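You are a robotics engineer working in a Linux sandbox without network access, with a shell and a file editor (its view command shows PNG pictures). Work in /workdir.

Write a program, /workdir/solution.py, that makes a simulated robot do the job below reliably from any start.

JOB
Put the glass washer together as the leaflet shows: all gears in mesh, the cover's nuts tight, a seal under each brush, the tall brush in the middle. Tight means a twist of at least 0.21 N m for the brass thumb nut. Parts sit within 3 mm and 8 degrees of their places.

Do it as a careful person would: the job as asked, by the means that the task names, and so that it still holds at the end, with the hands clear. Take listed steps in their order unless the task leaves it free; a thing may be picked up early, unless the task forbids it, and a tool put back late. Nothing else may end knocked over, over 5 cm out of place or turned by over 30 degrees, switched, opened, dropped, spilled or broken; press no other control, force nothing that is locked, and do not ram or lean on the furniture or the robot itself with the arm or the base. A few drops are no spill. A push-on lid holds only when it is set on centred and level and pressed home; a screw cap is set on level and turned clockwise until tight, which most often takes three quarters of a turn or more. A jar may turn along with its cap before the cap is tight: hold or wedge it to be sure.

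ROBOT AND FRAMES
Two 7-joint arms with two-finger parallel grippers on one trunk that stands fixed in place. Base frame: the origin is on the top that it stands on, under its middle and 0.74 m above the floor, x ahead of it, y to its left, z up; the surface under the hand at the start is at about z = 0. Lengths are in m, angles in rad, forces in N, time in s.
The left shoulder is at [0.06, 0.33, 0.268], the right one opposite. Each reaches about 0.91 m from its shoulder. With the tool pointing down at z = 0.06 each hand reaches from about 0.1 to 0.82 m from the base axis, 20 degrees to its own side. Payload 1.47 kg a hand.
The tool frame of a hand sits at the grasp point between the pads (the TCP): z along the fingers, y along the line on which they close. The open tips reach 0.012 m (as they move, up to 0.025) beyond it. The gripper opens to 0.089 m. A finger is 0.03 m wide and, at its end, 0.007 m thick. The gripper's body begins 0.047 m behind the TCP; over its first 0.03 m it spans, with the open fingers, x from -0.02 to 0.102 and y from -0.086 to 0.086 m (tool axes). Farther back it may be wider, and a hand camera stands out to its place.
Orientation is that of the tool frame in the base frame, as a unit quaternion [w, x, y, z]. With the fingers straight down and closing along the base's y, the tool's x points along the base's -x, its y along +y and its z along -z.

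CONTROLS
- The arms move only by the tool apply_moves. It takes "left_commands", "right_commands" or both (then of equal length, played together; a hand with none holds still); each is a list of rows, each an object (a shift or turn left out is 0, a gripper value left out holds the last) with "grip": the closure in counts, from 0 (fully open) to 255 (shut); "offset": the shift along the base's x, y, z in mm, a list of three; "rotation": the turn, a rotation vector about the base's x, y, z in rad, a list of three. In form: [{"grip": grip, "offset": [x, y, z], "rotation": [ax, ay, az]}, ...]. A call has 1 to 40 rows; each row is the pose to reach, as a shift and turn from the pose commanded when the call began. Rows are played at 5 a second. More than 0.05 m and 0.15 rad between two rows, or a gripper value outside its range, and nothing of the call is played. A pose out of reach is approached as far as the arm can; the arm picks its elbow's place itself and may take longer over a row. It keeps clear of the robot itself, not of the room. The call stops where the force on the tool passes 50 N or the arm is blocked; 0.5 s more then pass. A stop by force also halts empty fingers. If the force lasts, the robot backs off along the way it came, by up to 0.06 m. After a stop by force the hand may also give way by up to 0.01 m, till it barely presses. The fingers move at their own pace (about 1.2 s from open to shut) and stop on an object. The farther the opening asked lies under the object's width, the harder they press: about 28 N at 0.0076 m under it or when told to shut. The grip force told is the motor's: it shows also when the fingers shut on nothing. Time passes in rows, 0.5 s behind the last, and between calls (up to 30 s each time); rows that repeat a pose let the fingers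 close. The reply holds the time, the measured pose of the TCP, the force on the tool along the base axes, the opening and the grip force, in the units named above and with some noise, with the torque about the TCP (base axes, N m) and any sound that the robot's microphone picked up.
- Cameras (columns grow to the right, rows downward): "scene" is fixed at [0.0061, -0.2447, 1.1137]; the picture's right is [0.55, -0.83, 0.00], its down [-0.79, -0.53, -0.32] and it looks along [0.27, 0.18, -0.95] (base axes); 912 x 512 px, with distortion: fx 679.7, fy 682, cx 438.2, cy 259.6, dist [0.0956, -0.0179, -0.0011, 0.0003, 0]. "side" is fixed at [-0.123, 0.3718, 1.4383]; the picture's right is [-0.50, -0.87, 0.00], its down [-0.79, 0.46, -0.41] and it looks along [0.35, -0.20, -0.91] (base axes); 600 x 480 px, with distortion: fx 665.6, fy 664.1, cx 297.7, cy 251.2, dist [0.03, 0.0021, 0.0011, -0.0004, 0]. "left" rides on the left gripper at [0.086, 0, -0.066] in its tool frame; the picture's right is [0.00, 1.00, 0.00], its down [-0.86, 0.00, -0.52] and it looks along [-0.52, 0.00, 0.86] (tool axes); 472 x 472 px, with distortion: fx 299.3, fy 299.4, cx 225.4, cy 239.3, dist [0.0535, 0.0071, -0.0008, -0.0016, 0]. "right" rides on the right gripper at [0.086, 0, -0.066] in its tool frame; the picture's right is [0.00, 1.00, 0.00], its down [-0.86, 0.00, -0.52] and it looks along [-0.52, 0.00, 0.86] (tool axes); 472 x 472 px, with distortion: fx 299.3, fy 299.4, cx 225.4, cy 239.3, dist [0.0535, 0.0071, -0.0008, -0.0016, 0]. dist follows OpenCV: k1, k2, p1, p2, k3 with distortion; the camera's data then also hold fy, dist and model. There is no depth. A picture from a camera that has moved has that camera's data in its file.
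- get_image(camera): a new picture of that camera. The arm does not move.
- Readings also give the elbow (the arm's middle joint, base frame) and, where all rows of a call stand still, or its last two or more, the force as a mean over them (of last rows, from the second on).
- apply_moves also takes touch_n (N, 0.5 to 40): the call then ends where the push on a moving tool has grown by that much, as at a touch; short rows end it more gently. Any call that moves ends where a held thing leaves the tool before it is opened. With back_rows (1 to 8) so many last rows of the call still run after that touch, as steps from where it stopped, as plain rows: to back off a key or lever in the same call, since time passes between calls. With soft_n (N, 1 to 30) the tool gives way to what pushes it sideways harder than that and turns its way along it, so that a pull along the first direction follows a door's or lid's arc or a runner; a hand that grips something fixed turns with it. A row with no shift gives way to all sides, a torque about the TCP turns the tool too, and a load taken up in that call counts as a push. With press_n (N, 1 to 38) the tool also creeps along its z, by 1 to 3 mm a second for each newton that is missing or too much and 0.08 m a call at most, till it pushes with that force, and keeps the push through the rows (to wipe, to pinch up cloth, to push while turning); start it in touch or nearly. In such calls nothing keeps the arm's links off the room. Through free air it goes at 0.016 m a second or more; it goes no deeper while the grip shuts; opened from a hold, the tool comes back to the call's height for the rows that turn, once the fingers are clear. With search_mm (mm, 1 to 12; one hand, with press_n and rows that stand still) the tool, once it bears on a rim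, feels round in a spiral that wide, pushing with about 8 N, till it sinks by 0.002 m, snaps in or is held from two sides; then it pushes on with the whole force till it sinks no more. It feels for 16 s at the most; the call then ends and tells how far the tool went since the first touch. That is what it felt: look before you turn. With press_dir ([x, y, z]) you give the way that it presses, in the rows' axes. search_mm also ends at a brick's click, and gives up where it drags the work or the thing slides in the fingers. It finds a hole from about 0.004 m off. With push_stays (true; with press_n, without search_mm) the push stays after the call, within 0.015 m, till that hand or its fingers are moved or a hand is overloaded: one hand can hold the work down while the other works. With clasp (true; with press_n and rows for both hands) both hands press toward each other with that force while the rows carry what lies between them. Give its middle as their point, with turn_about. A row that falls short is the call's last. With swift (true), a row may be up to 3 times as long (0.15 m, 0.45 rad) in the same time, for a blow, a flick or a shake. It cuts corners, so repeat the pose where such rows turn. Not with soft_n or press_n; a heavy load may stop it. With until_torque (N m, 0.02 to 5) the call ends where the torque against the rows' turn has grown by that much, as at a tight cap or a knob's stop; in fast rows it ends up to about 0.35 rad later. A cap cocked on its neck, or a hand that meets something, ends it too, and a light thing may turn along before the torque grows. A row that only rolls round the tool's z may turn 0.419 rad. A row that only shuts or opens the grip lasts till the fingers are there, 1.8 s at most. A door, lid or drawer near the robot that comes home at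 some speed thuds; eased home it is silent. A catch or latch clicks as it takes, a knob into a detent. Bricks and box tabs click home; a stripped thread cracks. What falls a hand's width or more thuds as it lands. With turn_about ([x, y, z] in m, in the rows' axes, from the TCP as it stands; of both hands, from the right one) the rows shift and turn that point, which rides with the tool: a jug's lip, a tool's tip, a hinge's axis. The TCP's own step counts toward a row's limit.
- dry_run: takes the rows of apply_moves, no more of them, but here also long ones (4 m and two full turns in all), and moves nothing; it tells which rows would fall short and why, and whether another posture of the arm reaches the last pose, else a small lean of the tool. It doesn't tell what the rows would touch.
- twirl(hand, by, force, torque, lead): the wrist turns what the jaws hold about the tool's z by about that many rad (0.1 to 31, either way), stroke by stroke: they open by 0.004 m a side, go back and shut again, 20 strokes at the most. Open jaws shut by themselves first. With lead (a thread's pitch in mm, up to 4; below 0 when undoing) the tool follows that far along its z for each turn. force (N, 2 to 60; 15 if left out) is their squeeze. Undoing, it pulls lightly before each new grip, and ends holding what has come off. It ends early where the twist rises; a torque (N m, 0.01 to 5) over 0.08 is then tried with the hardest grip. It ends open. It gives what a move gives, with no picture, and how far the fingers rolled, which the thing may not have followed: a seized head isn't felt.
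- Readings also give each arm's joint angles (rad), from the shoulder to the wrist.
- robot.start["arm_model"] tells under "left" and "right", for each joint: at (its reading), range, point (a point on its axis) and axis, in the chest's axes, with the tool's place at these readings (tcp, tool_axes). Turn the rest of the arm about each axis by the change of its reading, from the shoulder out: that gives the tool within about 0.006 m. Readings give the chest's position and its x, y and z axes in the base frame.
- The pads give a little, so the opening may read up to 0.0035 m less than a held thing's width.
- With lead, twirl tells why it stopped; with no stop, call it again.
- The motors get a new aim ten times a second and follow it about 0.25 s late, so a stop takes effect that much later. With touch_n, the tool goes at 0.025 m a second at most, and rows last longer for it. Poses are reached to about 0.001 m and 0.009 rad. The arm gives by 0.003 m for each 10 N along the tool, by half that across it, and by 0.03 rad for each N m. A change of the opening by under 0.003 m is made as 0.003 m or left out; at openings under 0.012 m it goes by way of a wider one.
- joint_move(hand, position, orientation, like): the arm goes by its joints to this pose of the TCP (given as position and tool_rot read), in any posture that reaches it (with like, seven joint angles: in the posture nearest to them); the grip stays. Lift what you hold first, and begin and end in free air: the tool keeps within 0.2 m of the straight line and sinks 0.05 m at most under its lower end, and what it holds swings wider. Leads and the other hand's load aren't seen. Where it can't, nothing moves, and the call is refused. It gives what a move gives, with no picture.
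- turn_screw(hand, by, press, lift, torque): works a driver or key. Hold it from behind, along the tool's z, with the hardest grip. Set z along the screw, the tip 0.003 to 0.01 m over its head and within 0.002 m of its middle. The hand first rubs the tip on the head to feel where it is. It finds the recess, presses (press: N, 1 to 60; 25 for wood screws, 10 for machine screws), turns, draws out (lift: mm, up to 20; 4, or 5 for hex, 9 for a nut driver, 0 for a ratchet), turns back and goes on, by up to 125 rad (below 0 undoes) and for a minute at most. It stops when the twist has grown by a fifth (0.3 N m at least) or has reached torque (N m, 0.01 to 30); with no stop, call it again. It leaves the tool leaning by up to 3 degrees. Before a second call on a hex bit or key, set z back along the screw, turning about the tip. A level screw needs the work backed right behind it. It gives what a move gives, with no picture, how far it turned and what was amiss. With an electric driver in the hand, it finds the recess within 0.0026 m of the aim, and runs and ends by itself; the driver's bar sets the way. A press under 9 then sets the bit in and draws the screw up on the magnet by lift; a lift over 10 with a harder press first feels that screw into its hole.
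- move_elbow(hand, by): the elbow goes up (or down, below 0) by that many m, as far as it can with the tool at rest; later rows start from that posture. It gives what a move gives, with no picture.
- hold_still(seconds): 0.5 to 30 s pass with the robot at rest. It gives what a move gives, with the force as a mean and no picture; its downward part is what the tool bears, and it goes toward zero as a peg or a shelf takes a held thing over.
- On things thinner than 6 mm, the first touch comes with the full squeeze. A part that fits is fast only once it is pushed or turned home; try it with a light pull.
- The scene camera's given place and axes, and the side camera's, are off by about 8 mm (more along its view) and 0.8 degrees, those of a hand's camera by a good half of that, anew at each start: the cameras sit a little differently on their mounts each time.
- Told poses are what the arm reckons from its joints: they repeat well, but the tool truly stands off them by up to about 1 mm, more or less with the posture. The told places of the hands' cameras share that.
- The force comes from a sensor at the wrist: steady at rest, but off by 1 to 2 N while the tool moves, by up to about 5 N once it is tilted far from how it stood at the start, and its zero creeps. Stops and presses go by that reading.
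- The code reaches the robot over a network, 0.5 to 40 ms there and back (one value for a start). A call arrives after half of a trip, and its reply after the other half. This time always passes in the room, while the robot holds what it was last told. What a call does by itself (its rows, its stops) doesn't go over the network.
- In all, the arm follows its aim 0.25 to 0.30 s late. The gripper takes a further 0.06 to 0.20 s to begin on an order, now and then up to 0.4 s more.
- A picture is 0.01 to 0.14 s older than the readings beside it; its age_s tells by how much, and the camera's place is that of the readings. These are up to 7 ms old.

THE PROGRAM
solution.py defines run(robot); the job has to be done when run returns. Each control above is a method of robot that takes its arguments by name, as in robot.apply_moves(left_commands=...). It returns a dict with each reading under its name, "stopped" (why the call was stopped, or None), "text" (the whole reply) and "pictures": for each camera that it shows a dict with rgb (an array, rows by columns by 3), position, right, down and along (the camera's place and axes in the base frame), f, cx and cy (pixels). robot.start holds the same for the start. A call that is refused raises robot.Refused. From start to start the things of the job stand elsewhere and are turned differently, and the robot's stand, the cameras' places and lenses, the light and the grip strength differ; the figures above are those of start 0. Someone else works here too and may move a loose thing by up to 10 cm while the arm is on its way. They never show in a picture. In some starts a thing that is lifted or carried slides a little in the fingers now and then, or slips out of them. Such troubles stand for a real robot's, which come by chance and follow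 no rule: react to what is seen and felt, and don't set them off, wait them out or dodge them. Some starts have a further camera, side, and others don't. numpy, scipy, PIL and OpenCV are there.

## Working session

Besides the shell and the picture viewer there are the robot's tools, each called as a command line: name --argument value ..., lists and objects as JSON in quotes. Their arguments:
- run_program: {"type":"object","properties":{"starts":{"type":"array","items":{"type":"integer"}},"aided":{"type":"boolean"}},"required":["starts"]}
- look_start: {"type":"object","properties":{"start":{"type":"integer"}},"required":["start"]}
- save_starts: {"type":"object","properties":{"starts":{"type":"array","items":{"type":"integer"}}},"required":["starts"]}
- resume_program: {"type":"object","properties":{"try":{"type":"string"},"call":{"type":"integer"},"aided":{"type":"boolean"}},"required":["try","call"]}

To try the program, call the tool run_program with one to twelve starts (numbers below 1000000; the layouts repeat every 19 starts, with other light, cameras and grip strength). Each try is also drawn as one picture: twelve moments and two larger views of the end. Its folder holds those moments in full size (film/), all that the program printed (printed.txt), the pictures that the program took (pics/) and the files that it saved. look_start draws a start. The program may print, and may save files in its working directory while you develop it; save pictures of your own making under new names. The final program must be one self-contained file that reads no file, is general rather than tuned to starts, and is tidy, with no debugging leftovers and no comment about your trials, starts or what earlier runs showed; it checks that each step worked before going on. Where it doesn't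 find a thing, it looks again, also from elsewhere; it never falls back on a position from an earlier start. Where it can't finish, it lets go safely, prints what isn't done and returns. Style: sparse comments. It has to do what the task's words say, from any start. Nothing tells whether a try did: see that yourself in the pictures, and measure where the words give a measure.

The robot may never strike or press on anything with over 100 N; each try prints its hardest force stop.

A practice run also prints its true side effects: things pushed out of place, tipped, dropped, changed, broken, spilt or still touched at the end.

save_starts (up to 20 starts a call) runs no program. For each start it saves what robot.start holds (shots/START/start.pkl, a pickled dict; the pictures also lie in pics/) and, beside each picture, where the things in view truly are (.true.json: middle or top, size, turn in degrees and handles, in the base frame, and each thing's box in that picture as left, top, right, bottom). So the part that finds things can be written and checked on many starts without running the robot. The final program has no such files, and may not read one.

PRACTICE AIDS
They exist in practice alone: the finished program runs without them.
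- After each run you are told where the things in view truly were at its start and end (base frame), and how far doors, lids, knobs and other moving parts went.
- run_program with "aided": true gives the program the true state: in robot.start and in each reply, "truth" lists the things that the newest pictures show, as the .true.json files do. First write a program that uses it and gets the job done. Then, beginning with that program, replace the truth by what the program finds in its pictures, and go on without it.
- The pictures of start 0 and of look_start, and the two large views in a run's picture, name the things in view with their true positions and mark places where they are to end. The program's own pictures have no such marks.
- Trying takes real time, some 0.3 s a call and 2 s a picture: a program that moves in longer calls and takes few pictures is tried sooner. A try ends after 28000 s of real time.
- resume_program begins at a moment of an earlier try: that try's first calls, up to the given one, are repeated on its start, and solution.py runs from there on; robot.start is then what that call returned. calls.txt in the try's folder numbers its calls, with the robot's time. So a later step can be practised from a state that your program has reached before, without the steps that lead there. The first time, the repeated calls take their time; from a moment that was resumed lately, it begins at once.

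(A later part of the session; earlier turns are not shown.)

resume_program --try "035_start332" --call 648 --aided true

```text
start 332: the program ran to its end; ended at 957 s after 3 calls; force stops 0; side effects: none; picture: runs/036_start332/film.png
truly, at the start (base frame, m): glass washer base middle [0.274, 0.153, 0.044], turned 177.0 degrees; gear cover middle [0.415, 0.419, 0.016], turned -90.0 degrees; orange drive pinion middle [0.327, -0.272, 0.013], turned -89.0 degrees; white brush gear middle [0.235, -0.087, 0.048], turned -89.0 degrees; shaft seal middle [0.395, -0.068, 0.01], turned -89.0 degrees; short brush middle [0.113, 0.445, 0.055], turned -137.0 degrees; white brush gear middle [0.236, -0.18, 0.048], turned -89.0 degrees; shaft seal middle [0.395, -0.123, 0.01], turned -89.0 degrees; short brush middle [0.255, 0.419, 0.06], turned -90.0 degrees; white brush gear middle [0.227, -0.385, 0.043], turned -106.0 degrees; shaft seal middle [0.396, -0.178, 0.01], turned -89.0 degrees; short brush middle [0.255, 0.327, 0.06], turned -90.0 degrees; white brush gear middle [0.325, -0.086, 0.048], turned -89.0 degrees; shaft seal middle [0.397, -0.233, 0.01], turned -89.0 degrees; short brush middle [0.465, -0.077, 0.06], turned -89.0 degrees; white brush gear middle [0.326, -0.179, 0.048], turned -89.0 degrees
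truly, at the end (base frame, m): glass washer base middle [0.274, 0.153, 0.044], turned 177.0 degrees; gear cover middle [0.274, 0.153, 0.079], turned 177.0 degrees; short brush middle [0.234, 0.196, 0.138], turned 100.0 degrees; short brush middle [0.316, 0.192, 0.138], turned -123.0 degrees; short brush middle [0.23, 0.115, 0.138], turned -157.0 degrees; short brush middle [0.313, 0.11, 0.138], turned -62.0 degrees; tall brush middle [0.274, 0.153, 0.174], turned -92.0 degrees; brass thumb nut middle [0.377, 0.147, 0.081], turned 24.0 degrees; brass thumb nut middle [0.171, 0.158, 0.081], turned -3.0 degrees; blue t-shirt middle [0.478, -0.456, 0.049], its own corners (two of the hem, then the upper outer ends) [[0.596, -0.46, 0.007], [0.453, -0.471, 0.006], [0.594, -0.392, 0.006], [0.551, -0.52, 0.006]], the middle of its top edge [0.341, -0.434, 0.009], 12% lying open; washer cover tray middle [0.355, 0.419, 0.015], turned -90.0 degrees; laundry basket middle [0.475, -0.454, 0.04], turned -90.0 degrees; glass washer leaflet middle [0.641, 0.387, 0.133], turned -90.0 degrees; washer gear tray middle [0.351, -0.179, 0.015], turned -89.0 degrees; urn tap tray middle [0.55, -0.381, 0.655], turned -90.0 degrees; coffee basket middle [0.46, 0.541, 0.669], turned -90.0 degrees
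time: 954.1
left_position: [0.3896, 0.4925, 0.2301]
left_tool_rot: [0.001, 1.0, -0.001, 0.001]
left_contact_force: [0.4, -0.7, -0.1]
left_ft_torque: [0.13, 0.07, 0.03]
left_finger_gap: 0.0296
left_grip_force: 0.1
left_joint angles: [-0.459, -0.344, -0.002, 2.381, 0.003, 1.105, -0.463]
left_elbow: [0.016, 0.308, 0.562]
right_position: [0.3897, -0.3301, 0.23]
right_tool_rot: [-0.002, 1.0, 0.0, 0.002]
right_contact_force: [-0.4, 0.6, -0.6]
right_ft_torque: [-0.07, -0.08, 0.0]
right_finger_gap: 0.03
right_grip_force: 0.0
right_joint angles: [0.003, -0.485, -0.007, 2.494, 0.0, 1.129, -0.002]
right_
```

```bash
cd /workdir && cp solution_v11.py solution.py
```

```text
(no output)
```

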